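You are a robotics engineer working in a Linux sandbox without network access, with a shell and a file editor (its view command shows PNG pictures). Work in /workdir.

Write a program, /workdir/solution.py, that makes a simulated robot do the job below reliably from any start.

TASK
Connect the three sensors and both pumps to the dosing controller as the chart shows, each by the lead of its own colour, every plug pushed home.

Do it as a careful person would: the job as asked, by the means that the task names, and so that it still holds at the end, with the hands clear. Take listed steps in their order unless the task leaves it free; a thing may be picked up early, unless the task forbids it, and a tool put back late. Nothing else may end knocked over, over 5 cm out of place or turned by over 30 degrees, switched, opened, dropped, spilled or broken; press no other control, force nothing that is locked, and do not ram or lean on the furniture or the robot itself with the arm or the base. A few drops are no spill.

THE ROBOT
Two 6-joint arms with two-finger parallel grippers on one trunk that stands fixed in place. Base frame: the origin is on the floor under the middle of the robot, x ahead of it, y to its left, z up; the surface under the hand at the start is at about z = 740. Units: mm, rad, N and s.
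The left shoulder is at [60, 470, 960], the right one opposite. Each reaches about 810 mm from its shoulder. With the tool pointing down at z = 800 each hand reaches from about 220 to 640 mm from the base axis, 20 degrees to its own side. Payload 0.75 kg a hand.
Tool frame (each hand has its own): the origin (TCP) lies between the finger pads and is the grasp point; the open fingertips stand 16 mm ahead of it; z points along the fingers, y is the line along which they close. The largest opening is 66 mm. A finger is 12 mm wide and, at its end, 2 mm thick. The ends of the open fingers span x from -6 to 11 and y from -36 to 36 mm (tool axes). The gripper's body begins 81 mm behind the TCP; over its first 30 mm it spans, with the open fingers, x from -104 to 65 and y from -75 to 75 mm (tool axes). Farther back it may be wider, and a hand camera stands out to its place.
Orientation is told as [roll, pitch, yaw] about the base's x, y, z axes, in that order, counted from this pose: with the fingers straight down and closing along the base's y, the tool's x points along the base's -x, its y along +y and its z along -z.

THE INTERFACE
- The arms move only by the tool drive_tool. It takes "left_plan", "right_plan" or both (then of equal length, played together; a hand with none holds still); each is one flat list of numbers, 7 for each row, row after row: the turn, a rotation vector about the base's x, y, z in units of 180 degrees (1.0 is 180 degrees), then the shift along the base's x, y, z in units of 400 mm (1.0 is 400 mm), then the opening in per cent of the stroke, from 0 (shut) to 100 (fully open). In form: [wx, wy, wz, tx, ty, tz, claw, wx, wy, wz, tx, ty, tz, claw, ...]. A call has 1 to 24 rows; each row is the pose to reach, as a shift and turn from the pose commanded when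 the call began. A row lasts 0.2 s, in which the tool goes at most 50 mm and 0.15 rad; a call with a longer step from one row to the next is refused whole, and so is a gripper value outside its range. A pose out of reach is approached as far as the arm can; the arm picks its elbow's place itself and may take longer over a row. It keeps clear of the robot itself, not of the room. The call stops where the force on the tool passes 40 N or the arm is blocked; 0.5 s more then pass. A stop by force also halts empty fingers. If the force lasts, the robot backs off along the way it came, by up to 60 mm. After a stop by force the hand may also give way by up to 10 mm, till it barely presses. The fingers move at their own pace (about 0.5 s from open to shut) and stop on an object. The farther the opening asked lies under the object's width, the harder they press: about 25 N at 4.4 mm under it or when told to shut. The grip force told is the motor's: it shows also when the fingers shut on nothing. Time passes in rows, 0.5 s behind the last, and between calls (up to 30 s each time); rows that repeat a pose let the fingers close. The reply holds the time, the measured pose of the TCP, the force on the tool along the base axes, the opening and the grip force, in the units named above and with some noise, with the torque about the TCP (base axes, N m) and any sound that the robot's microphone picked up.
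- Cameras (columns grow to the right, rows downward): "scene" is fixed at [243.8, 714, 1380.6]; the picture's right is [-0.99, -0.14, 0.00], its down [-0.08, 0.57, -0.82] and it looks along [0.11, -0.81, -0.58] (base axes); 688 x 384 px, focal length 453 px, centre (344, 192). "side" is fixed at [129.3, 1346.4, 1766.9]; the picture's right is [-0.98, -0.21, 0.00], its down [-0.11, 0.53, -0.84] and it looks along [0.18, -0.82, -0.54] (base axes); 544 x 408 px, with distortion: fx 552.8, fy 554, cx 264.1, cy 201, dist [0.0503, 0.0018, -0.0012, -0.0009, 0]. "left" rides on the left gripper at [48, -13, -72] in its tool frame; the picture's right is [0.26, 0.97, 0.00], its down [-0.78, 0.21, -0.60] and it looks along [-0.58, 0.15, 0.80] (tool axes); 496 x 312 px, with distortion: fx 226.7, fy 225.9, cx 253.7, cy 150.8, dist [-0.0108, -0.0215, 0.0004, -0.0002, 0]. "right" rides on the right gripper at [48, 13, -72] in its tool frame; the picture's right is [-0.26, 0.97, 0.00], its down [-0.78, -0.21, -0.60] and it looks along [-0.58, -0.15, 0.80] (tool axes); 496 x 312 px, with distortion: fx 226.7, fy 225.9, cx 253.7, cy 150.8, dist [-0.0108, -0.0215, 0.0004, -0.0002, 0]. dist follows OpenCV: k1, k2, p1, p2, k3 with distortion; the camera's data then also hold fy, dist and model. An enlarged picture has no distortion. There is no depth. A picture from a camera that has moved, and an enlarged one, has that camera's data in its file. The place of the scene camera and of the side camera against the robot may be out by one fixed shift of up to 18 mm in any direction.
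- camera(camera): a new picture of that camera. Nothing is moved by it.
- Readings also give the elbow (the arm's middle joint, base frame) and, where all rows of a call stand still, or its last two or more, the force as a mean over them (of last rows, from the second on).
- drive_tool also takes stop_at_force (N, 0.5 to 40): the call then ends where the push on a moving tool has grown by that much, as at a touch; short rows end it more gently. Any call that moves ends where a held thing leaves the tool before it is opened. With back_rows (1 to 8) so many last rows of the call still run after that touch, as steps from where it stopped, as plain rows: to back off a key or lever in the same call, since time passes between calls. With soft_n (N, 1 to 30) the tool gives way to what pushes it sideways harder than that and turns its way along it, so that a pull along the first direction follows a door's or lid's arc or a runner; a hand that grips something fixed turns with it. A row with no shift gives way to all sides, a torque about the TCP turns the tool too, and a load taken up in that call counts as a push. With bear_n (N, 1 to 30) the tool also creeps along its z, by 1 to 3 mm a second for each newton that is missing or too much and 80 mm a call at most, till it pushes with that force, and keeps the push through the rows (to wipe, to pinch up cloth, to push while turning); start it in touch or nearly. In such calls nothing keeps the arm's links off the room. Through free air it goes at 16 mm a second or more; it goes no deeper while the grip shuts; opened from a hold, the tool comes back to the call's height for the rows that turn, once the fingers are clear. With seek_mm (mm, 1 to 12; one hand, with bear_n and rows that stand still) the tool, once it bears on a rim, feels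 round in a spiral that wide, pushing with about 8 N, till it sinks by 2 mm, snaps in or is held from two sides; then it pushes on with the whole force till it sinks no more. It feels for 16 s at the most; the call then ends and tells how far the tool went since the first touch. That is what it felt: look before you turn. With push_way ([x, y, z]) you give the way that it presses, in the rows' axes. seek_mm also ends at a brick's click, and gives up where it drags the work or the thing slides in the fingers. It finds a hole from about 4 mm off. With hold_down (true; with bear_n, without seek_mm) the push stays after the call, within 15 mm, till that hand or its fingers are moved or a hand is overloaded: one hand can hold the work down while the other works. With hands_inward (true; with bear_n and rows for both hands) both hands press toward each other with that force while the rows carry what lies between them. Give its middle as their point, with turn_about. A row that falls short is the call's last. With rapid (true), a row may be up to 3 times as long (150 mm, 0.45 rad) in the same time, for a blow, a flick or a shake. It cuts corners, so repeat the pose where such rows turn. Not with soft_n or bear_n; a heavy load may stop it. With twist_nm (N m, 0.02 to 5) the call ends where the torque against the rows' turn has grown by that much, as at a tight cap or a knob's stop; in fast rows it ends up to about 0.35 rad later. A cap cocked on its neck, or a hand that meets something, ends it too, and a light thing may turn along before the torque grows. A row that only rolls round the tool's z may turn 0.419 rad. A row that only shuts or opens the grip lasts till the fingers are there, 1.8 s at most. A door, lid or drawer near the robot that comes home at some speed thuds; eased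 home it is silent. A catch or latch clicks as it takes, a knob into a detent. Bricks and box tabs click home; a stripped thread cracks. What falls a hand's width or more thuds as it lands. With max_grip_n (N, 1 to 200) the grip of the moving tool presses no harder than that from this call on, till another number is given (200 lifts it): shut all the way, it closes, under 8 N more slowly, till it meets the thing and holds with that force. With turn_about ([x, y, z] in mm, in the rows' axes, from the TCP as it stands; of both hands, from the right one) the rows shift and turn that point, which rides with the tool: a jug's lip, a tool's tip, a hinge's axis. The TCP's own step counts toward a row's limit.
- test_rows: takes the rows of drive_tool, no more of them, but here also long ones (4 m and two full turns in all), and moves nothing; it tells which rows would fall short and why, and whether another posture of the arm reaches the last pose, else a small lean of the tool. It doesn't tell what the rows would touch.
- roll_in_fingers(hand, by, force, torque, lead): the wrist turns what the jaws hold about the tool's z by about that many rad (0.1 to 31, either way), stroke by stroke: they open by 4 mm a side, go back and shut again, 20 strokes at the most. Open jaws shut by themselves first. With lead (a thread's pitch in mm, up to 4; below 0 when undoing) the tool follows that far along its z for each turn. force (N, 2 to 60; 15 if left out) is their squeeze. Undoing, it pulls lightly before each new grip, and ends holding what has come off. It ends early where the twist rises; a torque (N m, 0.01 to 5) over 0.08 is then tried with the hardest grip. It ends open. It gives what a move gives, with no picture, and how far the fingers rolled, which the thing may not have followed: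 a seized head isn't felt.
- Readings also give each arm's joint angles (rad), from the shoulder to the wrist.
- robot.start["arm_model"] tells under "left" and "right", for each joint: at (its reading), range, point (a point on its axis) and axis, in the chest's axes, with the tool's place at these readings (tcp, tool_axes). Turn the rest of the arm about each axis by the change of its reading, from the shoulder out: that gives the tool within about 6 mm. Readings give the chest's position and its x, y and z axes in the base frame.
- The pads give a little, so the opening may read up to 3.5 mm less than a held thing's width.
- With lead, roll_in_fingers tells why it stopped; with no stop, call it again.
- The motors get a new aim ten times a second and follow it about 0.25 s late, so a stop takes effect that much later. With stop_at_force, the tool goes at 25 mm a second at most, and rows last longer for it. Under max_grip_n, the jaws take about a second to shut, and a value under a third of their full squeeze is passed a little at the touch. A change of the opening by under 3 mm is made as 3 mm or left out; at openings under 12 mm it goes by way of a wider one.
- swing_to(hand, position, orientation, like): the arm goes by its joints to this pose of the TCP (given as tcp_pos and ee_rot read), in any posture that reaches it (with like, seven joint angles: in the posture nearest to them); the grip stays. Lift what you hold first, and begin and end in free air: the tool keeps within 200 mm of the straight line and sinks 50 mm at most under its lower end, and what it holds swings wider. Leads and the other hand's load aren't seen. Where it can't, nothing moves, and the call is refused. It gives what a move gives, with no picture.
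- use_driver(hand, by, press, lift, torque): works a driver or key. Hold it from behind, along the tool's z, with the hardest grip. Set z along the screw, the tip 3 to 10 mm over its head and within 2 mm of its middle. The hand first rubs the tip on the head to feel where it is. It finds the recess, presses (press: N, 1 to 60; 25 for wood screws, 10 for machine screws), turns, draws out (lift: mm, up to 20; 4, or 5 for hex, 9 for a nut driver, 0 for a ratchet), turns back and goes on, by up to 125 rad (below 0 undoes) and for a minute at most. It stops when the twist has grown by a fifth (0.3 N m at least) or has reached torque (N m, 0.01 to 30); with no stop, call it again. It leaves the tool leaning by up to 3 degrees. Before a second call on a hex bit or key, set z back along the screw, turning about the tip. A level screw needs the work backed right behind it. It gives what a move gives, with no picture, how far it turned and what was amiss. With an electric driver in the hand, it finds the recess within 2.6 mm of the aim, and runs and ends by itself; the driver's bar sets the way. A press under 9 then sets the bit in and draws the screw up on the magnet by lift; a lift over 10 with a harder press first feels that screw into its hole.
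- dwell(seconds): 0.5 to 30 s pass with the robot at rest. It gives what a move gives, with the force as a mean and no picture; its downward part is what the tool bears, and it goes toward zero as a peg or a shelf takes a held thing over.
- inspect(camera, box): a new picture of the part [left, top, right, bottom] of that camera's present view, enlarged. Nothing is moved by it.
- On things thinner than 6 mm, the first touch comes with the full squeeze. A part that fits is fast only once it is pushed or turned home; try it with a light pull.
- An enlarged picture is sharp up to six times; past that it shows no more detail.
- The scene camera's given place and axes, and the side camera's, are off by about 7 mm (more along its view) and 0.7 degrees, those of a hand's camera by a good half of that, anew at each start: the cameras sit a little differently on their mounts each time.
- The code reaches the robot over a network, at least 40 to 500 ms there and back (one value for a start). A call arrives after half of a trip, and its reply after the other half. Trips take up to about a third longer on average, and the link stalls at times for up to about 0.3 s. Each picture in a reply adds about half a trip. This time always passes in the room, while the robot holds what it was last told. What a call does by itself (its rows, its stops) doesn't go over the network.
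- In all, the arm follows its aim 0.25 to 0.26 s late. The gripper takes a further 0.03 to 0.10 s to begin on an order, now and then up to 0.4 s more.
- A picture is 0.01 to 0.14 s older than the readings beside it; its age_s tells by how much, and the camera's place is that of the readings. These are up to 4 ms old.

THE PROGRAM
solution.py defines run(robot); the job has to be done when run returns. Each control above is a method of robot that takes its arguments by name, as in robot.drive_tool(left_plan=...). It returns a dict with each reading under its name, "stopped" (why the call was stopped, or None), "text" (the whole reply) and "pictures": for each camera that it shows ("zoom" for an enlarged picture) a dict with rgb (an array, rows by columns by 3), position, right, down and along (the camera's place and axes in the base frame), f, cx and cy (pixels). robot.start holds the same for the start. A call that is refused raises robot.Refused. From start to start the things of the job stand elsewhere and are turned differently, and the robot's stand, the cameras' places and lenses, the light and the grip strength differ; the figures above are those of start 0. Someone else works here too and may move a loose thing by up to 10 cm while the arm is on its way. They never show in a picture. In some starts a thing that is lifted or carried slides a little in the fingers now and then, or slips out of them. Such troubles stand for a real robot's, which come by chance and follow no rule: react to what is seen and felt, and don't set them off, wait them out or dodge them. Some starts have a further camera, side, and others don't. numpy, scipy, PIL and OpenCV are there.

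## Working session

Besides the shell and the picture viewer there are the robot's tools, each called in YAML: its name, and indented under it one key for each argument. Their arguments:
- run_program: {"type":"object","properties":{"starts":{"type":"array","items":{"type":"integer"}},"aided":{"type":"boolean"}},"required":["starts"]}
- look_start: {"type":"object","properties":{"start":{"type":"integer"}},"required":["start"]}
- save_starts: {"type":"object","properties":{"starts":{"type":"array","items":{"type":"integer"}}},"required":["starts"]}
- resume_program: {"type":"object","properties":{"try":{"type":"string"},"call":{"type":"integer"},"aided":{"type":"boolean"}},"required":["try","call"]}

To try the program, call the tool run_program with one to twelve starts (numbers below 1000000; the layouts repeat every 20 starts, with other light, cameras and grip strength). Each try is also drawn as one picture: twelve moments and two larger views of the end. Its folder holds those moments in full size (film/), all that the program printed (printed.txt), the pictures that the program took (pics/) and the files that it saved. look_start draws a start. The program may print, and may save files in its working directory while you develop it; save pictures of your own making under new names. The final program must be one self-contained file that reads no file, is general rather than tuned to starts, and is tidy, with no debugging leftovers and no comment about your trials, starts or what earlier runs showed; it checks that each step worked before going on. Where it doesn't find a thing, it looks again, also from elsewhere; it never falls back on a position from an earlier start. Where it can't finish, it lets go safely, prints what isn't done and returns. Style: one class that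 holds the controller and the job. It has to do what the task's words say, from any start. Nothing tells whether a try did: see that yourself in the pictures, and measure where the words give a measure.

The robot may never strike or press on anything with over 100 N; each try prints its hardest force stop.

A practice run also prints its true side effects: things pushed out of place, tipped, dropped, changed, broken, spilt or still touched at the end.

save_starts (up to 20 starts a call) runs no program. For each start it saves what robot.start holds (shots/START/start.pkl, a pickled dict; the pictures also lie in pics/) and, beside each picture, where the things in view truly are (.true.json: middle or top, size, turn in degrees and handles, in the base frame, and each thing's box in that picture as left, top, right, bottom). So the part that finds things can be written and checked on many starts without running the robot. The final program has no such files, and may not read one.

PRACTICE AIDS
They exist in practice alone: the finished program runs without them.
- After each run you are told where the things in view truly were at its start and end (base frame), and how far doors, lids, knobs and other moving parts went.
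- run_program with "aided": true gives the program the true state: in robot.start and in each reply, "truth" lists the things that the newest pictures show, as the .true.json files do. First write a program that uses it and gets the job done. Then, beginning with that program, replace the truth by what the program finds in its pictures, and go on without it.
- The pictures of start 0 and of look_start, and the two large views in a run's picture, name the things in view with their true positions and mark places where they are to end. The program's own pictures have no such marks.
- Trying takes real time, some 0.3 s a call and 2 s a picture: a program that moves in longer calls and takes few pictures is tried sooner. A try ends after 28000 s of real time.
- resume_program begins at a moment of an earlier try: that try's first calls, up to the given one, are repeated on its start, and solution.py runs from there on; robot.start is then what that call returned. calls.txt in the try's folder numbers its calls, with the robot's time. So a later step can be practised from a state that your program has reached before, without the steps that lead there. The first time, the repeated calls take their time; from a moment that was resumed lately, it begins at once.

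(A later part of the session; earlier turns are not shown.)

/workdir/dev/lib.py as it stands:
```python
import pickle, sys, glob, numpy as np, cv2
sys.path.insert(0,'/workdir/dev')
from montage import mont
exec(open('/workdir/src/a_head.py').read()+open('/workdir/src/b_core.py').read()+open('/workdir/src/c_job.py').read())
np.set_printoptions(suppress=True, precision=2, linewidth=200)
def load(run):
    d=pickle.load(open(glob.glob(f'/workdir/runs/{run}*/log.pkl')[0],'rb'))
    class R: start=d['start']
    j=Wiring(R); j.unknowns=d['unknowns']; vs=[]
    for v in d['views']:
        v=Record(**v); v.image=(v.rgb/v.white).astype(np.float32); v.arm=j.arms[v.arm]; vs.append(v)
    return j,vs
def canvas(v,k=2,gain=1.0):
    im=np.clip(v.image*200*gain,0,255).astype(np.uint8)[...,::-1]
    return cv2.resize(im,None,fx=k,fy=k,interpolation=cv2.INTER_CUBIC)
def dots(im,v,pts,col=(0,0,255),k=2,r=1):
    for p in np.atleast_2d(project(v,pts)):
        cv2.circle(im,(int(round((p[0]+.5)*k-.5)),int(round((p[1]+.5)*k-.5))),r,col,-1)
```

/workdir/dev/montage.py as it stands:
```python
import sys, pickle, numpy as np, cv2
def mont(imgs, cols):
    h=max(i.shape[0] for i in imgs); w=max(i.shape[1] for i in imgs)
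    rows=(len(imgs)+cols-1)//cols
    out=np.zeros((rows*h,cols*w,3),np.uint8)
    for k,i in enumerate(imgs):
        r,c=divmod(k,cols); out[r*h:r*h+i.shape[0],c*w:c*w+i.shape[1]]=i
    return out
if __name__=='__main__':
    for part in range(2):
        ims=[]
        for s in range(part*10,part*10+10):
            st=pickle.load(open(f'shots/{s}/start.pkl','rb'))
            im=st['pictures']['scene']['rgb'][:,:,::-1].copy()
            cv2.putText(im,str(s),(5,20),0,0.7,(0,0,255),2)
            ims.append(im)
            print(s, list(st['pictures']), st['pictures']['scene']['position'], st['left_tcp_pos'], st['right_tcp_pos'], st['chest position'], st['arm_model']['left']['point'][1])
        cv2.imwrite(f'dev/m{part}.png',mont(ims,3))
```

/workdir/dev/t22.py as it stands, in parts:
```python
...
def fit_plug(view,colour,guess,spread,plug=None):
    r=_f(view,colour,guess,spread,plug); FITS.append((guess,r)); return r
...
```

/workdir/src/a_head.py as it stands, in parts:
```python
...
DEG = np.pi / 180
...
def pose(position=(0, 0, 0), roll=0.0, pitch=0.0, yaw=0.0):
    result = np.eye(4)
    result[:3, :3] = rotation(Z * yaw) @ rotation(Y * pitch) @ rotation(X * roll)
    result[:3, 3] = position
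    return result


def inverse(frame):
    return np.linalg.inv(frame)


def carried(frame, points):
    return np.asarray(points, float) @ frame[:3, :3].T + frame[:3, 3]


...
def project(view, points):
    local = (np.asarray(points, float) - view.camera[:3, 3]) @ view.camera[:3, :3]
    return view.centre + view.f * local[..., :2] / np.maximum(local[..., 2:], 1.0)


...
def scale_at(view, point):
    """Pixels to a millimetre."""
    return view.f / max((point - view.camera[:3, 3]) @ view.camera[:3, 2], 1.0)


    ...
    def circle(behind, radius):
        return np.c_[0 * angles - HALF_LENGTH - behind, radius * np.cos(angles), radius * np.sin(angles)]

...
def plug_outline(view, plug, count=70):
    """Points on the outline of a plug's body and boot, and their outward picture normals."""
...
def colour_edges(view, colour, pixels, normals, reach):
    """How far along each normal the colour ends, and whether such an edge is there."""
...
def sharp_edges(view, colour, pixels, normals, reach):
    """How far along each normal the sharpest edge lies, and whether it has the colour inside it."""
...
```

View /workdir/dev/m.png

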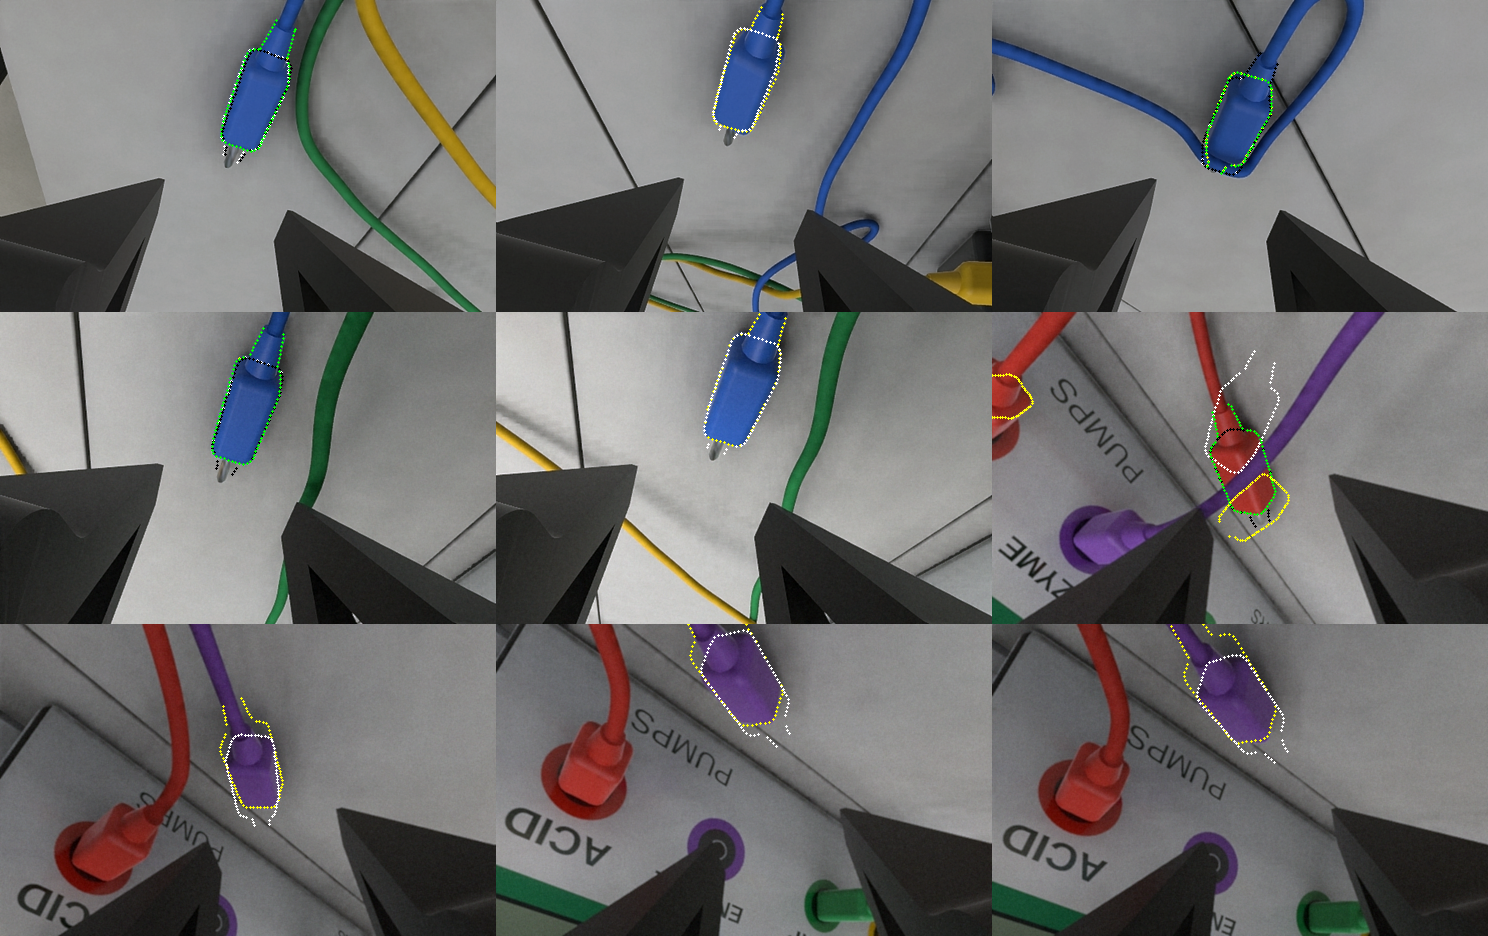

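```bash
cd /workdir && cat > dev/t23.py <<'E'
exec(open('/workdir/dev/lib.py').read())
ims=[]
for run,c,colour,g in (('014_start1',249,'blue',(343.3,206.2,746,-96)),('014_start1',382,'blue',(468.4,426.8,747,-109)),('014_start6',226,'blue',(419.3,214.3,746.3,-92))):
    j,vs=load(run)
    view=[v for v in vs if v.kind=='close_look' and v.call==c][0]
    plug,q=fit_plug(view,colour,pose(g[:3],yaw=g[3]*DEG),(8,8,3,.08,.08,.3))
    pts,nrm=plug_outline(view,plug); px=project(view,pts); sc=scale_at(view,plug[:3,3])
    e,val=sharp_edges(view,colour,px,nrm,2); e2,val2=colour_edges(view,colour,px,nrm,2)
    print(run,c,q,sc); print(np.round(e,1)); print(val*1); print(np.round(e2,1)); print(val2*1)
    k=5; im=canvas(view,k)
    for p,a,b,n in zip(px,e,val,nrm):
        cv2.circle(im,tuple(((p+.5)*k-.5).round().astype(int).tolist()),2,(0,255,0) if b and abs(a)<.8 else (0,0,255) if not b else (0,255,255),-1)
    c0=(px.mean(0)*k).astype(int); ims.append(np.pad(im,((400,400),(0,0),(0,0)))[c0[1]:c0[1]+800,c0[0]-250:c0[0]+250])
cv2.imwrite('dev/m.png',mont(ims,3))
E
python3 dev/t23.py
```

```text
014_start1 249 0.6708860759493671 3.1077708167998344
[ 0.1  0.3  0.6  0.8  1.1 -0.2 -0.2 -0.1 -0.1 -0.   0.1 -0.  -0.  -0.2 -0.1 -0.1 -0.1  0.   0.  -0.  -0.2 -0.1 -0.2 -0.1 -0.5 -0.1  0.   0.1  0.1  0.1  0.4  0.4  0.4 -0.1 -0.2 -0.3 -1.5 -2.  -2.4
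 -2.5 -2.5 -2.5 -2.5 -2.5 -2.5 -2.5 -2.5 -2.5 -2.5 -2.5 -2.5 -2.5 -2.5 -1.3 -0.3  0.9  1.   0.4 -0.4 -0.5 -0.   0.  -0.8  0.9 -0.9  0.9  0.7  0.8  0.5  0.7  0.4  1.   0.1  0.   0.2  0.1 -0.5  0.1
  0.4 -0.3]
[1 1 1 1 1 1 1 1 1 1 1 1 1 1 1 1 1 1 1 1 1 1 1 1 1 1 1 1 1 1 1 1 1 1 1 1 1 1 1 1 1 1 1 1 1 1 1 1 1 1 1 1 1 1 1 1 1 1 1 1 1 1 1 1 1 1 1 1 1 1 1 1 1 1 1 1 1 1 1 1]
[-0.5 -0.4 -0.1  0.1  0.2  0.3  0.2  0.3 -0.  -0.   0.2  0.2 -0.  -0.1 -0.1 -0.2 -0.1 -0.  -0.1 -0.1 -0.3 -0.3 -0.3 -0.1 -0.3  0.   0.1  0.3  0.3  0.6  0.8  0.6  0.5  0.2  0.1  0.2 -0.1  0.4  0.8
  0.8  0.8  1.1  1.2  1.1  1.2  1.   1.3  1.3  1.2  1.2  1.3  1.3  1.3  1.3  1.1  1.1  1.   0.8  0.4  0.2 -0.5 -0.6 -0.1 -0.2 -0.2 -0.1 -0.1 -0.1 -0.2 -0.1  0.5  0.6  0.6  0.6  0.6  0.6  0.6  0.4
  0.5 -0.1]
[1 1 1 1 1 1 1 1 1 1 1 1 1 1 1 1 1 1 1 1 1 1 1 1 1 1 1 1 1 1 1 1 1 1 1 1 1 1 1 1 1 1 1 1 1 1 1 1 1 1 1 1 1 1 1 1 1 1 1 1 1 1 1 1 1 1 1 1 1 1 1 1 1 1 1 1 1 1 1 1]
014_start1 382 0.5066666666666667 3.218298012626306
[ 2.5  2.5  2.5  1.3 -0.8 -2.  -2.5  0.8 -2.5  0.5  0.9 -2.5 -2.3  1.5 -2.  -1.8 -1.7 -1.5  1.2  0.5 -0.  -0.2  0.5  2.   2.5  2.5  2.   1.   0.  -0.7 -1.5 -1.6 -1.2 -0.1  0.5  0.2  0.  -0.  -0.4
 -0.5 -0.2 -0.2 -0.3 -0.   0.2  0.2  0.3  0.6  0.7  0.8  0.7  0.1 -1.1 -2.  -2.  -1.5  1.5 -2.  -0.9  0.1  2.5 -1.  -0.7 -0.5  0.1  0.7  0.9  0.8 -0.6 -0.4 -0.2  0.1  0.3  0.7  0.2]
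[0 0 1 1 1 1 1 1 1 1 1 1 1 1 1 1 1 1 1 1 1 1 1 1 1 1 1 1 1 1 1 1 1 1 1 1 1 1 1 1 1 1 1 1 1 1 1 1 1 1 1 1 1 1 1 0 0 1 1 1 1 1 1 1 1 1 1 1 1 1 1 1 1 1 1]
[-4.4 -2.1 -2.6  2.   0.4 -1.1 -1.1 -0.9 -1.1 -1.1 -0.4  0.1  0.1 -0.4  0.   0.2  0.3  0.1  0.  -0.  -0.3 -0.4  0.6  2.1 -3.6 -3.2  2.3  1.4  0.7 -0.6 -1.4 -1.5 -1.  -0.1  0.5  0.3  0.  -0.1 -0.2
 -0.4 -0.2 -0.1 -0.1  0.1  0.3  0.6  0.7  0.8  0.9  1.2  1.2  0.7 -0.5 -1.9 -3.3 -3.7 -3.5 -2.4 -0.5  1.2 -4.7 -0.3 -0.2  0.1  0.2  0.2  0.3  1.6  0.3  0.4  0.8  0.8  0.8  0.9  0.3]
[0 0 0 1 1 1 1 1 1 1 1 1 1 1 1 1 1 1 1 1 1 1 1 1 0 0 1 1 1 1 1 1 1 1 1 1 1 1 1 1 1 1 1 1 1 1 1 1 1 1 1 1 1 1 0 0 0 1 1 1 0 1 1 1 1 1 1 1 1 1 1 1 1 1 1]
014_start6 226 0.631578947368421 3.428895672245407
[-0.4 -0.1 -0.2  0.1  0.3  0.2  0.3  0.2 -0.   0.2  0.3 -0.  -0.1  0.1  0.   0.  -0.1 -0.1 -0.1 -0.  -0.  -0.1 -0.1  0.1  0.  -0.   0.  -0.  -0.1  0.   0.1 -0.1  0.3  0.   0.3 -0.1 -1.  -2.  -2.5
  0.7 -2.5 -2.5 -2.5 -2.5 -2.5 -2.5  1.1  0.8  1.2 -2.5  0.9 -2.5 -2.  -1.5 -0.5  0.3  0.8  1.1  0.8 -1.8 -0.4 -0.1 -0.  -0.2 -0.4  1.5  1.5  1.5  1.   1.   1.1 -0.5 -0.2  0.4  1.5 -2.5]
[1 1 1 1 1 1 1 1 1 1 1 1 1 1 1 1 1 1 1 1 1 1 1 1 1 1 1 1 1 1 1 1 1 1 1 1 1 1 1 1 1 1 1 1 1 1 1 1 1 1 1 1 1 1 1 1 1 1 1 1 1 1 1 1 1 1 1 1 1 1 1 1 1 1 0 0]
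[ 0.  -0.1  0.1  0.2  0.5  0.2 -0.   0.  -0.1  0.   0.  -0.1 -0.2 -0.  -0.1 -0.1 -0.4 -0.3 -0.3 -0.3 -0.3 -0.3 -0.1  0.1  0.1  0.1  0.1  0.2  0.2  0.2  0.2  0.1  0.4  0.2  0.4  0.1 -0.4 -0.5 -0.4
 -0.5 -0.4 -0.3 -0.2 -1.1 -1.9 -1.  -0.2 -0.3 -0.1 -1.7 -1.  -1.2 -1.1 -0.5  0.1  0.6  0.8  1.2  1.9  1.   0.4  0.6  0.6  0.4  0.2  0.6  0.7  0.8  1.1  0.5  0.8  0.6  0.3  0.4  2.2 -2.3]
[1 1 1 1 1 1 1 1 1 1 1 1 1 1 1 1 1 1 1 1 1 1 1 1 1 1 1 1 1 1 1 1 1 1 1 1 1 1 1 1 1 1 1 1 1 1 1 1 1 1 1 1 1 1 1 1 1 1 1 1 1 1 1 1 1 1 1 1 1 1 1 1 1 1 0 0]
```

View /workdir/dev/m.png

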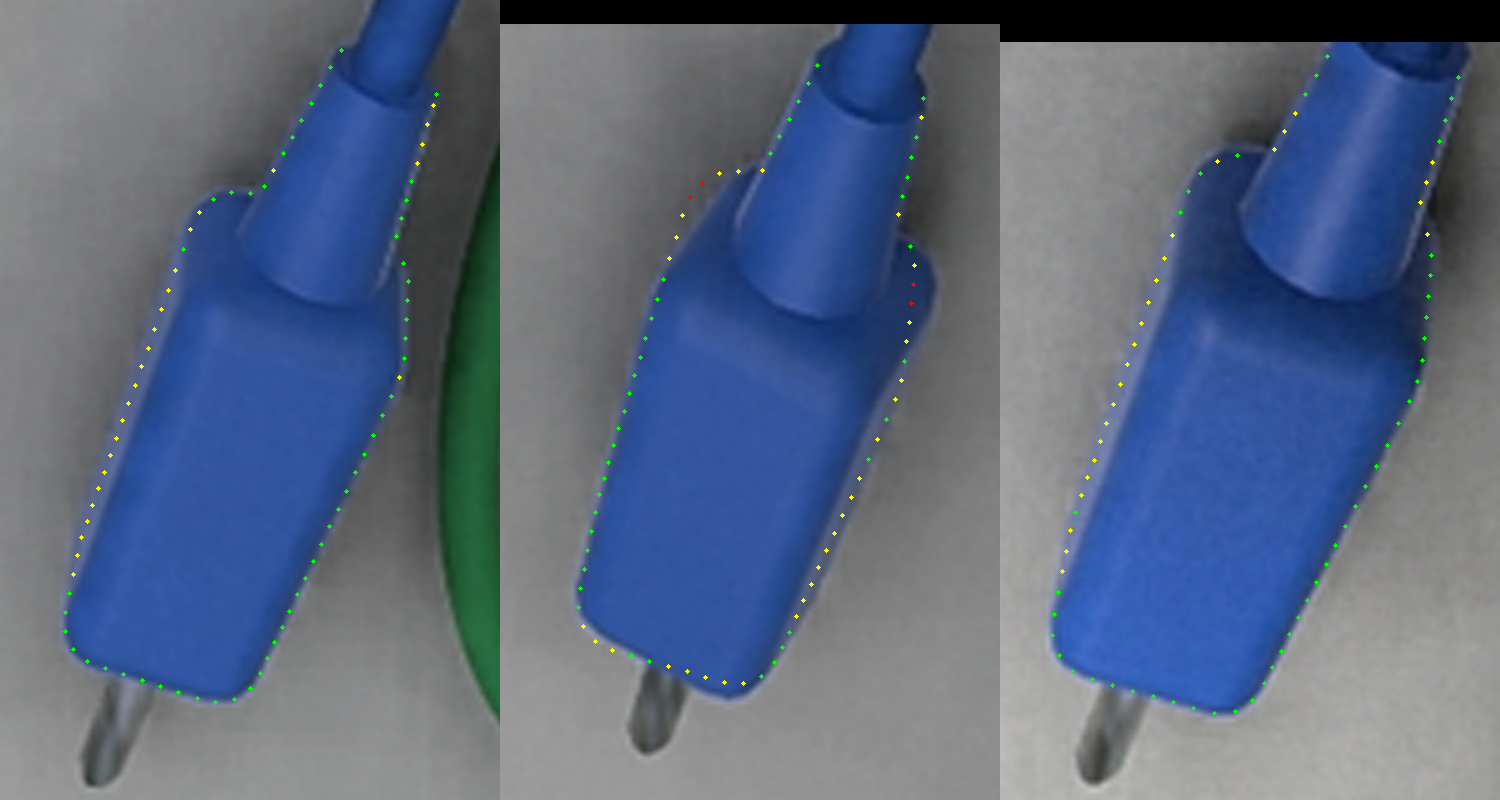

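```bash
cd /workdir && awk '/^PLAN c394/,/^PLAN c493/' runs/014_start1/dbg.txt | cut -c1-190 | sed -n 1,75p
```

```text
PLAN c394 t525.3 bld left bl(468,427,747 h-109 q1.00 c0.0*) lean 0 tilt 32 cost 3.7
    move left c395 t527.9 to [469.7 431.8 806.8] err [ 3.7 -1.1  2.4] [-0.6 -1.8 -0.5] F [-6.5, -1.4, 4.2] 
  close v85 bl(468,427,748 h-109 q1.00 c0.0*) 0 28
    move left c397 t529.0 to [469.9 431.7 789.9] err [-0.9 -0.3 -3.7] [-0.4  0.1  0.1] F [-11.2, -2.0, 3.9] 
    move left c398 t529.9 to [469.9 431.7 775.9] err [-0.3  1.6 -0.1] [ 0.  -0.1 -0.3] F [-12.2, -1.7, 4.0] 
    move left c399 t531.1 to [469.9 431.7 766.9] err [0.4 0.1 0. ] [-0.4  0.   0.2] F [-12.0, -0.9, 4.3] 
    move left c400 t532.2 to [469.9 431.7 759.9] err [-1.3  0.7 -0. ] [-0.1  0.4 -0.4] F [-13.0, -1.2, 5.0] 
  jaws 0 -> 13.2 27.0
    move left c402 t535.9 to [456.4 431.7 829.9] err [-0.1  0.8  0.2] [0.1 0.2 0.1] F [13.6, 1.7, -6.4] via
  held v86 q0.72 n1 change [-0.9  0.7  0.5] [-1.6  4.1 -0.3]
 INSERT c403 bld roll 20
    move left c405 t543.2 to [504.1 425.1 825.9] err [ 9.2 -0.2  6.7] [ 1.2 -2.3  2.2] F [11.3, -6.5, -6.4] 
  rings v87 {'bld': 32, 'yed': 15} local [-0.3  0.   0.4] [ 0. -0. -0.] row [581.6 115.6   0.6] 0.51
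    move left c407 t544.8 to [520.2 425.3 798.8] err [1.5 0.1 1.3] [ 0.2 -0.6  0.5] F [-10.9, 1.9, 5.9] 
    move left c408 t545.8 to [529.2 425.4 796.1] err [-0.5  0.6 -0.5] [ 0.  -0.3 -0. ] F [-11.2, 2.1, 4.6] 
    move left c409 t546.7 to [538.2 425.5 796.1] err [-0.3  0.3  0.7] [-0.1  0.  -0. ] F [-11.3, 3.2, 5.2] 
  rings v88 {'bld': 13} local [ 0.  -0.1 -0.1] [-0.  0. -0.] row [581.6 115.6   0.6] 0.51
  held v88 q0.62 n30 change [-0.7 -0.1  0.2] [ 0.2 -0.1 -0.3]
    move left c411 t548.2 to [544.4 425.7 796.1] err [ 0.1  0.9 -1.4] [ 0.1 -0.1 -0.1] F [-10.5, 4.3, 5.2] 
  push from [-2.3  0.8 -1. ] aim [0.  0.3]
   press c412 f0 want [3.5 0.  0.3] tip [ 2.8 -0.1 -0.4] F [-15.6, 2.7, 5.6]
   press c413 f6g want [5.8 0.  0.3] tip [ 6.7  0.1 -0.3] F [-15.8, 2.8, 4.2]
   press c414 f6g want [9.7 0.  0.3] tip [ 8.6 -0.1 -0.6] F [-23.3, 3.3, 7.1]
   press c415 f13g want [10.1  0.   0.3] tip [10.  -0.3 -0.5] F [-23.1, 1.3, 7.1]
   press c416 f13g want [11.5  0.   0.3] tip [10.8 -0.2 -0.8] F [-27.3, 1.2, 7.5]
   press c417 f17g want [12.3  0.   0.3] tip [11.3 -0.  -0.9] F [-29.2, 0.2, 7.2]
   press c418 f21g want [12.8  0.   0.3] tip [11.8 -0.1 -0.9] F [-31.8, 0.7, 8.1]
  !! c419 t557.8 ['stopped in row 3 (left hand): the force on the tool passed its limit at 40 N (the readings are from after the stop); the commanded pose is now the measured one']
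   press c419 f25g want [13.3  0.   0.3] tip [12.1 -0.3 -1.7] F [-2.0, -0.6, 2.7]
  PUSH False
    move left c421 t560.5 to [536.9 425.4 794.1] err [-1.5  0.8 -3.9] [0.3 0.6 0.3] F [11.9, -3.0, -8.8] 
    move left c422 t561.5 to [529.9 425.6 796.1] err [ 0.  -1.9 -0.4] [-0.3  0.1 -0.6] F [12.6, -4.2, -8.5] 
    move left c423 t562.5 to [538.9 425.7 796.1] err [-0.6  1.7  1.8] [-0.1 -0.1  0.2] F [-11.8, 4.0, 4.7] 
  rings v89 {'bld': 10} local [ 0. -0.  0.] [-0. -0. -0.] row [581.6 115.6   0.6] 0.51
  held v89 q0.73 n1 change [-0.7 -0.   0.2] [ 0.8 -1.9  1.1]
    move left c425 t563.5 to [545.4 425.9 796. ] err [ 0.  -0.3  0.3] [ 0.2 -0.1 -0.1] F [-11.1, 2.2, 4.8] 
  push from [-2.4 -0.3  0.7] aim [0.  0.3]
   press c426 f0 want [3.5 0.  0.3] tip [ 3.4 -0.  -0.2] F [-15.6, 1.6, 6.6]
   press c427 f6g want [6.4 0.  0.3] tip [ 7.  -0.1 -0.1] F [-16.1, 4.1, 3.7]
   press c428 f6g want [10.   0.   0.3] tip [ 8.2 -0.  -0.3] F [-20.2, 3.5, 4.5]
   press c429 f6g want [11.2  0.   0.3] tip [ 9.  -0.1 -0.3] F [-23.8, 2.7, 7.1]
   press c430 f17g want [10.5  0.   0.3] tip [10.8  0.1 -0.2] F [-24.6, 0.9, 5.7]
   press c431 f17g want [12.3  0.   0.3] tip [11.2  0.  -0.2] F [-28.4, 1.9, 6.6]
   press c432 f21g want [12.7  0.   0.3] tip [12.1  0.4 -0.6] F [-33.4, 2.3, 9.5]
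  !! c433 t573.0 ['stopped in row 3 (left hand): the force on the tool passed its limit at 40 N (the readings are from after the stop); the commanded pose is now the measured one']
   press c433 f25g want [13.6  0.   0.3] tip [11.9  0.4 -1.1] F [-2.4, 0.4, 2.9]
  PUSH False
    move left c435 t575.7 to [537.9 426.3 794.6] err [-1.5 -0.  -3.2] [ 0.3  0.4 -0.2] F [11.4, -3.6, -8.9] 
    move left c436 t576.7 to [530.9 425.8 796. ] err [ 0.1 -1.6 -0.2] [-0.   0.1 -0.1] F [12.6, -3.0, -8.2] 
    move left c437 t577.6 to [539.9 425.9 796. ] err [-0.1  0.9  0.8] [-0.1 -0.1 -0.2] F [-11.8, 1.9, 5.7] 
  rings v90 {'bld': 14} local [ 0.1 -0.   0.1] [ 0. -0. -0.] row [581.6 115.6   0.6] 0.51
  held v90 q0.68 n30 change [-0.2  0.   0.1] [ 0.1 -1.2  0.5]
    move left c439 t579.0 to [545.8 426.  795.8] err [ 0.4 -0.5 -0.8] [-0.4 -0.  -0.3] F [-12.3, 4.6, 3.4] 
  push from [-2.1 -0.7 -0.5] aim [0.  0.3]
   press c440 f0 want [3.5 0.  0.3] tip [2.1 0.  0. ] F [-13.6, 3.3, 5.6]
   press c441 f6g want [5.1 0.  0.3] tip [4.3 0.  0. ] F [-17.7, 3.7, 6.2]
   press c442 f6g want [7.3 0.  0.3] tip [7.2 0.1 0.2] F [-16.7, 3.2, 4.4]
   press c443 f6g want [10.2  0.   0.3] tip [ 8.6  0.2 -0.3] F [-22.6, 3.5, 6.1]
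   press c444 f13g want [10.1  0.   0.3] tip [ 9.4  0.3 -0.3] F [-22.0, 1.4, 5.9]
   press c445 f17g want [10.9  0.   0.3] tip [10.7  0.3 -0.2] F [-28.7, 2.9, 5.7]
   press c446 f17g want [12.2  0.   0.3] tip [11.   0.3 -0.2] F [-29.7, 3.5, 6.5]
   press c447 f21g want [12.5  0.   0.3] tip [11.7  0.4 -0.4] F [-28.7, 1.4, 7.6]
   press c448 f25g want [13.2  0.   0.3] tip [12.1  0.5 -0.6] F [-36.1, 1.9, 9.3]
  PUSH False
    move left c450 t592.5 to [538.3 426.4 794.9] err [0.4 0.9 1.3] [ 0.1 -0.2  0.3] F [11.7, -3.7, -8.2] 
    move left c451 t593.4 to [531.3 426.6 796.5] err [ 0.   0.2 -0.2] [ 0.1 -0.   0.1] F [12.3, -4.5, -8.5] 
    move left c452 t594.4 to [540.3 426.7 796.5] err [ 1.5 -2.5 -0.4] [-0.4 -0.  -0.6] F [-10.5, 3.1, 4.3] 
  rings v91 {'bld': 16} local [0.1 0.1 0.1] [ 0. -0.  0.] row [581.6 115.6   0.6] 0.51
  held v91 q0.69 n1 change [-0.5  0.   0.1] [ 0.4 -0.6  0.1]
    move left c454 t595.5 to [546.4 426.7 796.6] err [-0.9  0.6 -0.3] [0.1 0.3 0.2] F [-12.1, 4.3, 4.8] 
  push from [-3.4  1.6  0.5] aim [0.8 1. ]
   press c455 f0 want [3.5 0.8 1. ] tip [ 2.2  0.5 -0.3] F [-11.6, 1.8, 4.5]
   press c456 f6g want [5.2 0.8 1. ] tip [ 4.1  0.5 -0.2] F [-17.9, 1.9, 3.9]
   press c457 f6g want [7.1 0.8 1. ] tip [ 6.   0.6 -0. ] F [-15.2, 2.7, 2.8]
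   press c458 f6g want [9.  0.8 1. ] tip [ 7.7  0.5 -0.3] F [-20.4, 2.8, 4.0]
```

```bash
cd /workdir && awk '/^PLAN c558/,/^CHECK/' runs/014_start1/dbg.txt | grep -v '^    move' | cut -c1-150; grep -h -B9 'PUSH True' runs/014_start16/dbg.txt | grep -E 'press|PUSH' | tail -40 | cut -c1-120
```

```text
PLAN c558 t755.3 bld left bl(425,426,748 h41 q0.73 c0.8*) lean 0 tilt 12 cost 4.7
  close v107 bl(426,426,750 h38 q0.73 c0.9*) -6 21
  jaws 0 -> 13.0 26.4
  held v108 q0.70 n3 change [-2.3  0.8  0.3] [ 0.2 14.1  0.5]
 INSERT c568 bld roll 10
  rings v109 {} local [0. 0. 0.] [0. 0. 0.] row [581.6 115.7   0.5] 0.53
  rings v110 {'bld': 14} local [ 0.1 -0.2  0.2] [-0. -0. -0.] row [581.6 115.7   0.5] 0.53
  held v110 q0.74 n8 change [ 1.1  1.2 -2.4] [-0.8  8.2  4.7]
  rings v111 {} local [0. 0. 0.] [0. 0. 0.] row [581.6 115.7   0.5] 0.53
  held v111 q0.78 n1 change [-0.8  0.   0.2] [0.3 0.6 1. ]
  push from [ 0.2 -0.3  7.3] aim [0.  0.3]
   press c579 f0 want [3.5 0.  0.3] tip [ 1.3  4.1 -1.7] F [-14.1, 2.8, 7.3]
  PUSH False
  rings v112 {'bld': 8} local [-0.1  0.2 -0.1] [0. 0. 0.] row [581.6 115.7   0.5] 0.53
  held v112 q0.73 n1 change [-0.5 -0.   0.1] [0.2 1.1 0.4]
  push from [-1.9 -2.1  0.2] aim [0.  0.3]
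   press c586 f0 want [3.5 0.  0.3] tip [ 1.3  0.8 -0.5] F [-13.5, 1.7, 7.0]
   press c587 f6g want [4.3 0.  0.3] tip [ 1.5  1.  -0.8] F [-18.6, 1.4, 8.0]
   press c588 f3 want [ 3.5 -0.5  0.8] tip [ 1.9  1.1 -1.3] F [-13.5, 1.3, 6.2]
   press c589 f14g want [4.9 0.  0.3] tip [ 2.   0.9 -1.8] F [-28.1, 2.8, 9.7]
   press c590 f3 want [ 4.  -0.4  1.3] tip [ 2.6  0.4 -2.8] F [0.3, -0.7, -9.0]
  PUSH False
  rings v113 {'bld': 6} local [ 0.  -0.5  0.1] [-0.   0.  -0.1] row [581.6 115.7   0.5] 0.53
  held v113 q0.68 n1 change [-0.8 -0.   0.4] [ 0.4 -2.1 -0.2]
  push from [-2.5  0.7  1.4] aim [0.8 1. ]
   press c597 f0 want [3.5 0.8 1. ] tip [ 1.3 -0.2 -1.3] F [-15.0, 4.3, 7.5]
   press c598 f6g want [4.3 0.8 1. ] tip [ 1.6 -0.3 -1.7] F [-23.0, 2.1, 9.4]
   press c599 f3 want [3.6 1.4 2.4] tip [ 2.1 -0.2 -1.5] F [-2.3, -3.0, -6.9]
   press c600 f14g want [5.1 0.8 1. ] tip [ 2.3 -0.1 -2. ] F [-26.8, 2.4, 9.4]
   press c601 f3 want [4.3 1.3 2.5] tip [ 2.5 -0.3 -1.9] F [-4.3, -1.6, -4.1]
  PUSH False
  rings v114 {'bld': 12} local [-0.1 -0.1 -0.3] [-0.  0. -0.] row [581.6 115.7   0.5] 0.53
  held v114 q0.72 n3 change [-0.8 -0.1 -0.5] [0.5 1.1 0.2]
  push from [-1.3 -1.6  0.3] aim [-0.8 -0.6]
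   press c608 f0 want [ 3.5 -0.8 -0.6] tip [ 1.2 -0.7 -1.5] F [-14.1, 2.2, 8.6]
   press c609 f6g want [ 4.2 -0.8 -0.6] tip [ 2.2 -0.4 -3.2] F [-17.1, 1.2, 7.9]
   press c610 f3 want [ 4.2 -1.   0.7] tip [ 2.  -0.7 -3. ] F [1.1, -2.6, -9.3]
   press c611 f14g want [ 5.  -0.8 -0.6] tip [ 2.4 -0.4 -2.9] F [-25.0, 1.4, 7.1]
   press c612 f3 want [ 4.4 -1.   0.6] tip [ 2.5 -0.5 -2.3] F [-2.3, -1.7, -8.1]
  PUSH False
XX c614 t822.3 insert: the plug does not go in
 LAY c615 bld
  jaws 30 -> 29.7 0.1
  table v115 bl(482,428,746 h24 q0.88 c0.4*)
PLAN c622 t836.2 bld left bl(482,428,746 h24 q0.88 c0.4*) lean 8 tilt 32 cost 5.8
XX c624 t839.2 close_look: the plug is no longer where it was
  table v117 bl(482,427,746 h24 q0.87 c0.4*)
PLAN c626 t842.2 bld left bl(482,427,746 h24 q0.87 c0.4*) lean 8 tilt 22 cost 6.6
  close v118 bl(483,428,748 h23 q0.87 c0.1*) 0 21
  jaws 0 -> 13.2 26.6
  held v119 q0.70 n18 change [-5.5  0.4 -2.4] [-0.6  2.   0.4]
 INSERT c636 bld roll 10
  rings v120 {'yed': 6} local [-0.1 -0.1 -0.1] [-0.  0. -0.] row [581.6 115.7   0.5] 0.53
  rings v121 {'bld': 20} local [ 0.3 -0.1  0.2] [-0. -0. -0.] row [581.6 115.7   0.5] 0.53
  held v121 q0.76 n8 change [ 0.2  0.2 -0.4] [-0.8  0.9  0.5]
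  push from [-2.2 -1.9 -0.1] aim [0.  0.3]
   press c644 f0 want [3.5 0.  0.3] tip [ 2.   0.7 -1.3] F [-13.1, 2.0, 2.3]
   press c645 f6g want [5.  0.  0.3] tip [ 4.   0.9 -1.4] F [-14.8, 1.0, 4.1]
   press c646 f6g want [7.  0.  0.3] tip [ 6.2  0.6 -1.1] F [-16.3, 2.3, 3.1]
   press c647 f6g want [9.2 0.  0.3] tip [ 7.2  0.6 -1.3] F [-19.1, 2.8, 1.5]
   press c648 f10g want [10.2  0.   0.3] tip [ 8.5  0.8 -1.1] F [-20.5, 2.6, 3.5]
   press c649 f10g want [11.5  0.   0.3] tip [ 8.9  0.8 -1.2] F [-28.0, 3.3, 5.4]
   press c650 f21g want [10.4  0.   0.3] tip [11.3  0.6 -1.3] F [-21.1, 1.4, 4.0]
   press c651 f21g want [12.8  0.   0.3] tip [11.8  0.6 -1.4] F [-34.1, 4.1, 4.7]
  !! c652 t871.0 ['stopped in row 3 (left hand): the force on the tool passed its limit at 40 N (the readings are from after the stop); the commanded 
   press c652 f25g want [13.3  0.   0.3] tip [12.   0.5 -1.6] F [2.0, -2.4, 6.3]
  PUSH False
  rings v122 {'bld': 16} local [ 0.2 -0.3  0. ] [-0. -0. -0.] row [581.6 115.7   0.5] 0.53
  held v122 q0.72 n3 change [-0. -0.  0.] [0.1 0.1 0.3]
  push from [-3.2  0.4  0.2] aim [0.  0.3]
   press c659 f0 want [3.5 0.  0.3] tip [ 1.3  0.1 -0.8] F [-14.9, 2.2, 2.9]
   press c660 f6g want [4.3 0.  0.3] tip [ 3.1  0.4 -1.4] F [-17.1, 3.0, 1.4]
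   press c661 f6g want [6.1 0.  0.3] tip [ 4.3  0.3 -1.5] F [-15.9, 1.5, 3.6]
   press c662 f6g want [7.3 0.  0.3] tip [ 4.6  0.3 -1.5] F [-16.6, 2.0, 3.8]
   press c663 f10g want [7.6 0.  0.3] tip [ 7.1  0.4 -1.6] F [-20.0, 3.5, 1.3]
   press c664 f6g want [10.1  0.   0.3] tip [ 7.7  0.7 -1.5] F [-23.2, 3.1, 3.7]
   press c665 f10g want [10.7  0.   0.3] tip [ 8.7  0.4 -1.8] F [-19.6, 2.3, 4.0]
   press c666 f17g want [10.2  0.   0.3] tip [ 9.3  0.5 -1.7] F [-22.5, 0.8, 3.5]
   press c667 f21g want [10.8  0.   0.3] tip [10.1  0.4 -1.7] F [-24.1, 0.7, 4.0]
   press c668 f25g want [11.6  0.   0.3] tip [11.6  0.1 -1.4] F [-21.1, 0.5, 2.9]
   press c669 f25g want [13.1  0.   0.3] tip [11.8  0.1 -1.4] F [-29.4, 1.2, 2.8]
  PUSH False
  rings v123 {'bld': 18} local [ 0.3 -0.4  0.3] [-0.  -0.  -0.1] row [581.6 115.7   0.5] 0.53
  held v123 q0.75 n3 change [ 0.1  0.1 -0.1] [0.3 0.3 0. ]
  push from [-2.1  0.8  1.8] aim [0.  0.3]
   press c676 f0 want [3.5 0.  0.3] tip [ 2.   0.6 -1.3] F [-13.7, 2.2, 3.9]
   press c677 f6g want [5.  0.  0.3] tip [ 4.5  0.5 -1.1] F [-14.9, 0.5, 3.2]
   press c678 f6g want [7.5 0.  0.3] tip [ 6.4  0.5 -1.3] F [-16.7, 2.1, 2.4]
   press c679 f6g want [9.4 0.  0.3] tip [ 8.3  0.4 -1.5] F [-20.6, 1.7, 3.7]
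   press c680 f6g want [11.3  0.   0.3] tip [ 8.9  0.4 -1.4] F [-25.0, 1.7, 6.0]
   press c681 f17g want [10.4  0.   0.3] tip [10.4  0.3 -1.3] F [-23.7, 0.3, 5.3]
   press c682 f17g want [11.9  0.   0.3] tip [11.1  0.6 -1.3] F [-29.5, 2.2, 5.4]
   press c683 f21g want [12.6  0.   0.3] tip [12.   0.3 -1.5] F [-31.6, 1.1, 6.3]
   press c684 f25g want [13.5  0.   0.3] tip [12.5  0.6 -1.5] F [-36.4, 1.0, 7.6]
  PUSH False
  rings v124 {'bld': 17} local [ 0.3 -0.2  0.2] [-0. -0. -0.] row [581.6 115.7   0.5] 0.53
  held v124 q0.75 n1 change [ 0.  0. -0.] [ 0.  -1.8 -0.6]
  push from [-2.7 -0.5  1. ] aim [0.8 1. ]
   press c691 f0 want [3.5 0.8 1. ] tip [ 2.7  0.  -0.4] F [-16.4, 2.8, 2.5]
   press c692 f6g want [5.7 0.8 1. ] tip [ 4.6  0.2 -0.5] F [-19.1, 0.3, 3.6]
   press c693 f6g want [7.6 0.8 1. ] tip [ 7.5  0.1 -0.7] F [-17.4, 1.0, 2.8]
   press c694 f6g want [10.5  0.8  1. ] tip [ 9.   0.4 -0.9] F [-24.0, 0.8, 4.0]
   press c695 f13g want [10.5  0.8  1. ] tip [ 9.7  0.3 -0.4] F [-25.8, 2.1, 3.9]
   press c696 f17g want [11.2  0.8  1. ] tip [10.4  0.3 -0.5] F [-31.3, 2.4, 5.1]
   press c697 f21g want [11.9  0.8  1. ] tip [11.8  0.3 -0.4] F [-28.7, 1.6, 3.1]
   press c698 f21g want [13.3  0.8  1. ] tip [12.2  0.3 -0.5] F [-36.8, 2.5, 4.4]
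  !! c699 t922.2 ['stopped in row 3 (left hand): the force on the tool passed its limit at 40 N (the readings are from after the stop); the commanded 
   press c699 f25g want [13.7  0.8  1. ] tip [12.2  0.4 -0.8] F [0.4, -2.7, 4.5]
  PUSH False
  rings v125 {'bld': 13} local [ 0.4 -0.   0.6] [ 0.  -0.1 -0. ] row [581.6 115.7   0.5] 0.53
  held v125 q0.71 n6 change [ 0.1  0.1 -0.2] [-0.2 -0.6 -0. ]
  push from [-2.4 -1.4 -0.5] aim [-0.8 -0.6]
   press c706 f0 want [ 3.5 -0.8 -0.6] tip [ 1.5 -0.1 -1.3] F [-20.2, 3.0, 5.3]
   press c707 f6g want [ 4.5 -0.8 -0.6] tip [ 4.6  0.4 -0.4] F [-18.7, 2.7, 4.0]
   press c708 f6g want [ 7.6 -0.8 -0.6] tip [ 8.3  0.5 -0.3] F [-15.7, 2.0, 5.2]
   press c709 f6g want [11.3 -0.8 -0.6] tip [ 9.5  0.5 -0.6] F [-25.9, 3.1, 6.3]
   press c710 f13g want [11.  -0.8 -0.6] tip [10.3  0.7 -0.5] F [-21.7, 0.7, 6.1]
   press c711 f17g want [11.8 -0.8 -0.6] tip [11.8  0.6 -0.5] F [-23.4, 0.9, 5.2]
   press c712 f17g want [13.3 -0.8 -0.6] tip [12.   0.5 -0.6] F [-32.0, 3.0, 4.2]
   press c713 f21g want [13.5 -0.8 -0.6] tip [12.8  0.6 -0.5] F [-34.2, 2.8, 6.9]
  !! c714 t938.7 ['stopped in row 3 (left hand): the force on the tool passed its limit at 40 N (the readings are from after the stop); the commanded 
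   press c714 f25g want [14.3 -0.8 -0.6] tip [12.7  0.5 -0.8] F [0.7, -1.3, 5.2]
  PUSH False
XX c716 t941.4 insert: the plug does not go in
 LAY c717 bld
  jaws 30 -> 29.9 0.1
  table v126 bl(474,472,746 h-62 q0.99 c0.0)
  table v127 bl(474,472,746 h-62 q1.00 c0.0*)
PLAN c726 t957.9 bld left bl(474,472,746 h-62 q1.00 c0.0*) lean 0 tilt 32 cost 7.7
  close v128 bl(475,472,746 h-61 q1.00 c0.0*) 0 28
  jaws 0 -> 13.0 26.5
  held v129 q0.70 n1 change [0.1 0.8 1.3] [-0.7  2.9  1.1]
 INSERT c738 bld roll 20
  rings v130 {'bld': 9} local [0.1 0.2 0.4] [ 0.  -0.1  0. ] row [581.6 115.7   0.5] 0.53
  rings v131 {'bld': 13} local [0.  0.  0.1] [ 0. -0.  0.] row [581.6 115.7   0.5] 0.53
  held v131 q0.73 n1 change [-0.7 -0.1  0.1] [ 0.1 -0.1 -0.5]
  push from [-2.6 -0.7  0.5] aim [0.  0.3]
   press c746 f0 want [3.5 0.  0.3] tip [ 3.   0.2 -0.3] F [-14.5, 4.1, 6.1]
   press c747 f6g want [6.  0.  0.3] tip [6.3 0.3 0.2] F [-15.2, 3.2, 4.3]
   press c748 f6g want [9.3 0.  0.3] tip [ 8.7  0.3 -0.1] F [-20.6, 2.9, 7.3]
   press c749 f13g want [10.2  0.   0.3] tip [ 9.5  0.5 -0.2] F [-25.5, 2.2, 6.3]
  !! c750 t988.1 ['heard: snap']
   press c750 f17g want [11.   0.   0.3] tip [12.7  0.3  0. ] F [-17.6, 1.0, 4.0]
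   press c751 f12g want [13.7  0.   0.3] tip [14.1  0.3 -0.2] F [-23.2, 3.3, 5.0]
  PUSH True
  jaws 30 -> 29.9 0.0
  rings v132 {'bld': 18, 'yed': 20} local [-0.4 -0.1  0.4] [-0. -0.  0.] row [581.6 115.8   0.5] 0.52
 HOME v132 bld 0.6 q0.97 ring 18 [-0.6  0.   0.3] [-1.7 -0.8 -0.3]
CHECK c755 t993.0
   press c202 f13g want [10.1  0.   0.3] tip [10.4  0.3 -0.6] F [-17.6, 7.2, 4.7]
   press c203 f13g want [11.9  0.   0.3] tip [10.7  0.4 -0.6] F [-22.0, 10.7, 5.0]
   press c204 f17g want [12.2  0.   0.3] tip [11.6  0.1 -0.3] F [-25.4, 10.1, 6.3]
   press c205 f21g want [13.1  0.   0.3] tip [15.5  0.2 -0.4] F [-21.8, 7.5, 1.7]
   press c206 f12g want [16.5  0.   0.3] tip [15.6  0.2 -0.4] F [-23.8, 10.3, 4.7]
  PUSH True
   press c230 f0 want [3.5 0.  0.3] tip [3.2 0.1 0.2] F [-11.5, 5.3, 3.8]
   press c231 f6g want [6.2 0.  0.3] tip [7.2 0.5 0.3] F [-13.0, 5.0, 2.9]
   press c232 f6g want [10.2  0.   0.3] tip [ 9.4 -0.1  0.3] F [-18.6, 5.9, 6.2]
   press c233 f13g want [10.9  0.   0.3] tip [10.6  0.  -0.3] F [-23.5, 7.2, 7.7]
   press c234 f13g want [12.1  0.   0.3] tip [11.1 -0.1 -0.4] F [-25.8, 7.1, 7.4]
   press c235 f17g want [12.6  0.   0.3] tip [14.1  0.   0. ] F [-20.0, 4.3, 3.7]
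   press c236 f12g want [15.1  0.   0.3] tip [14.7  0.1  0. ] F [-18.8, 4.9, 6.0]
  PUSH True
   press c260 f0 want [3.5 0.  0.3] tip [2.2 0.5 0.3] F [-11.1, -7.4, 2.6]
   press c261 f6g want [5.2 0.  0.3] tip [4.2 0.4 0. ] F [-12.0, -4.3, 5.5]
   press c262 f6g want [7.2 0.  0.3] tip [ 5.7  0.6 -0.2] F [-18.8, -10.1, 6.2]
   press c263 f13g want [7.2 0.  0.3] tip [6.2 0.5 0.1] F [-22.9, -10.3, 5.6]
   press c264 f17g want [7.7 0.  0.3] tip [6.8 0.5 0.2] F [-24.8, -9.4, 5.9]
   press c265 f21g want [8.3 0.  0.3] tip [10.8  0.7 -0.1] F [-26.3, -10.0, 3.5]
   press c266 f12g want [11.8  0.   0.3] tip [10.7  0.8 -0.1] F [-23.6, -10.1, 4.8]
  PUSH True
   press c290 f0 want [3.5 0.  0.3] tip [ 1.5  0.1 -0.4] F [-15.7, -17.0, 5.3]
   press c291 f6g want [4.5 0.  0.3] tip [ 4.  -0.1 -0.2] F [-15.6, -15.3, 3.1]
   press c292 f6g want [7.  0.  0.3] tip [ 4.3  0.  -0.3] F [-19.8, -18.6, 3.7]
   press c293 f10g want [7.3 0.  0.3] tip [ 5.6  0.  -0.4] F [-18.3, -12.9, 4.6]
   press c294 f17g want [7.1 0.  0.3] tip [ 7.2  0.  -0.4] F [-25.5, -18.9, 4.8]
   press c295 f17g want [8.7 0.  0.3] tip [ 9.5 -0.2 -0.3] F [-19.8, -11.7, 2.3]
   press c296 f17g want [11.   0.   0.3] tip [11.2 -0.  -0.3] F [-23.2, -13.7, 4.9]
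   press c297 f12g want [12.2  0.   0.3] tip [11.2 -0.1 -0.3] F [-22.5, -16.4, 4.6]
  PUSH True
   press c322 f0 want [3.5 0.  0.3] tip [ 3.2  0.4 -0.7] F [-10.9, 12.3, 2.3]
   press c323 f6g want [6.2 0.  0.3] tip [ 5.4  0.4 -0.8] F [-15.8, 11.5, 3.6]
   press c324 f6g want [8.4 0.  0.3] tip [ 7.8  0.5 -0.6] F [-12.7, 10.4, 3.0]
   press c325 f6g want [10.8  0.   0.3] tip [ 9.2  0.1 -0.8] F [-18.4, 13.0, 3.0]
   press c326 f13g want [10.7  0.   0.3] tip [10.4  0.5 -0.8] F [-14.9, 4.9, 4.7]
   press c327 f13g want [11.9  0.   0.3] tip [10.6  0.3 -0.9] F [-22.2, 13.5, 5.9]
   press c328 f17g want [12.1  0.   0.3] tip [13.8  0.2 -0.7] F [-20.7, 9.1, 2.9]
   press c329 f12g want [14.8  0.   0.3] tip [15.   0.1 -0.9] F [-13.4, 6.4, 4.6]
  PUSH True
```

```bash
cd /workdir && cat > dev/t24.py <<'E'
exec(open('/workdir/dev/lib.py').read())
j,vs=load('014_start1'); ims=[]
for n in (88,91,121,125,111,131):
    v=vs[n]; im=canvas(v,1,1.2); dots(im,v,plug_outline(v,v.plug)[0],(0,255,255),1,1)
    dots(im,v,carried(v.plug,np.outer(np.arange(14,29,2),X)),(0,0,255),1,1)
    h=inverse(v.tool)@v.plug; print(n,h[:3,3],h[:3,0],h[:3,1])
    cv2.putText(im,f'v{n}',(5,15),0,0.5,(0,0,255)); ims.append(im)
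cv2.imwrite('dev/m.png',mont(ims,3))
E
python3 dev/t24.py
```

```text
88 [ 3.36  0.64 11.29] [-0.81 -0.01  0.59] [0.01 1.   0.03]
91 [ 4.3   0.64 10.25] [-0.85  0.02  0.53] [ 0.02  1.   -0.01]
121 [ 7.76  0.54 12.87] [-0.91  0.02  0.42] [0.02 1.   0.02]
125 [ 7.76  0.68 13.25] [-0.92  0.01  0.39] [0.02 1.   0.02]
111 [-1.75  1.98 13.83] [-0.81  0.11  0.57] [ 0.1   0.99 -0.05]
131 [ 2.2   0.65 11.17] [-0.82  0.01  0.57] [0.01 1.   0.  ]
```

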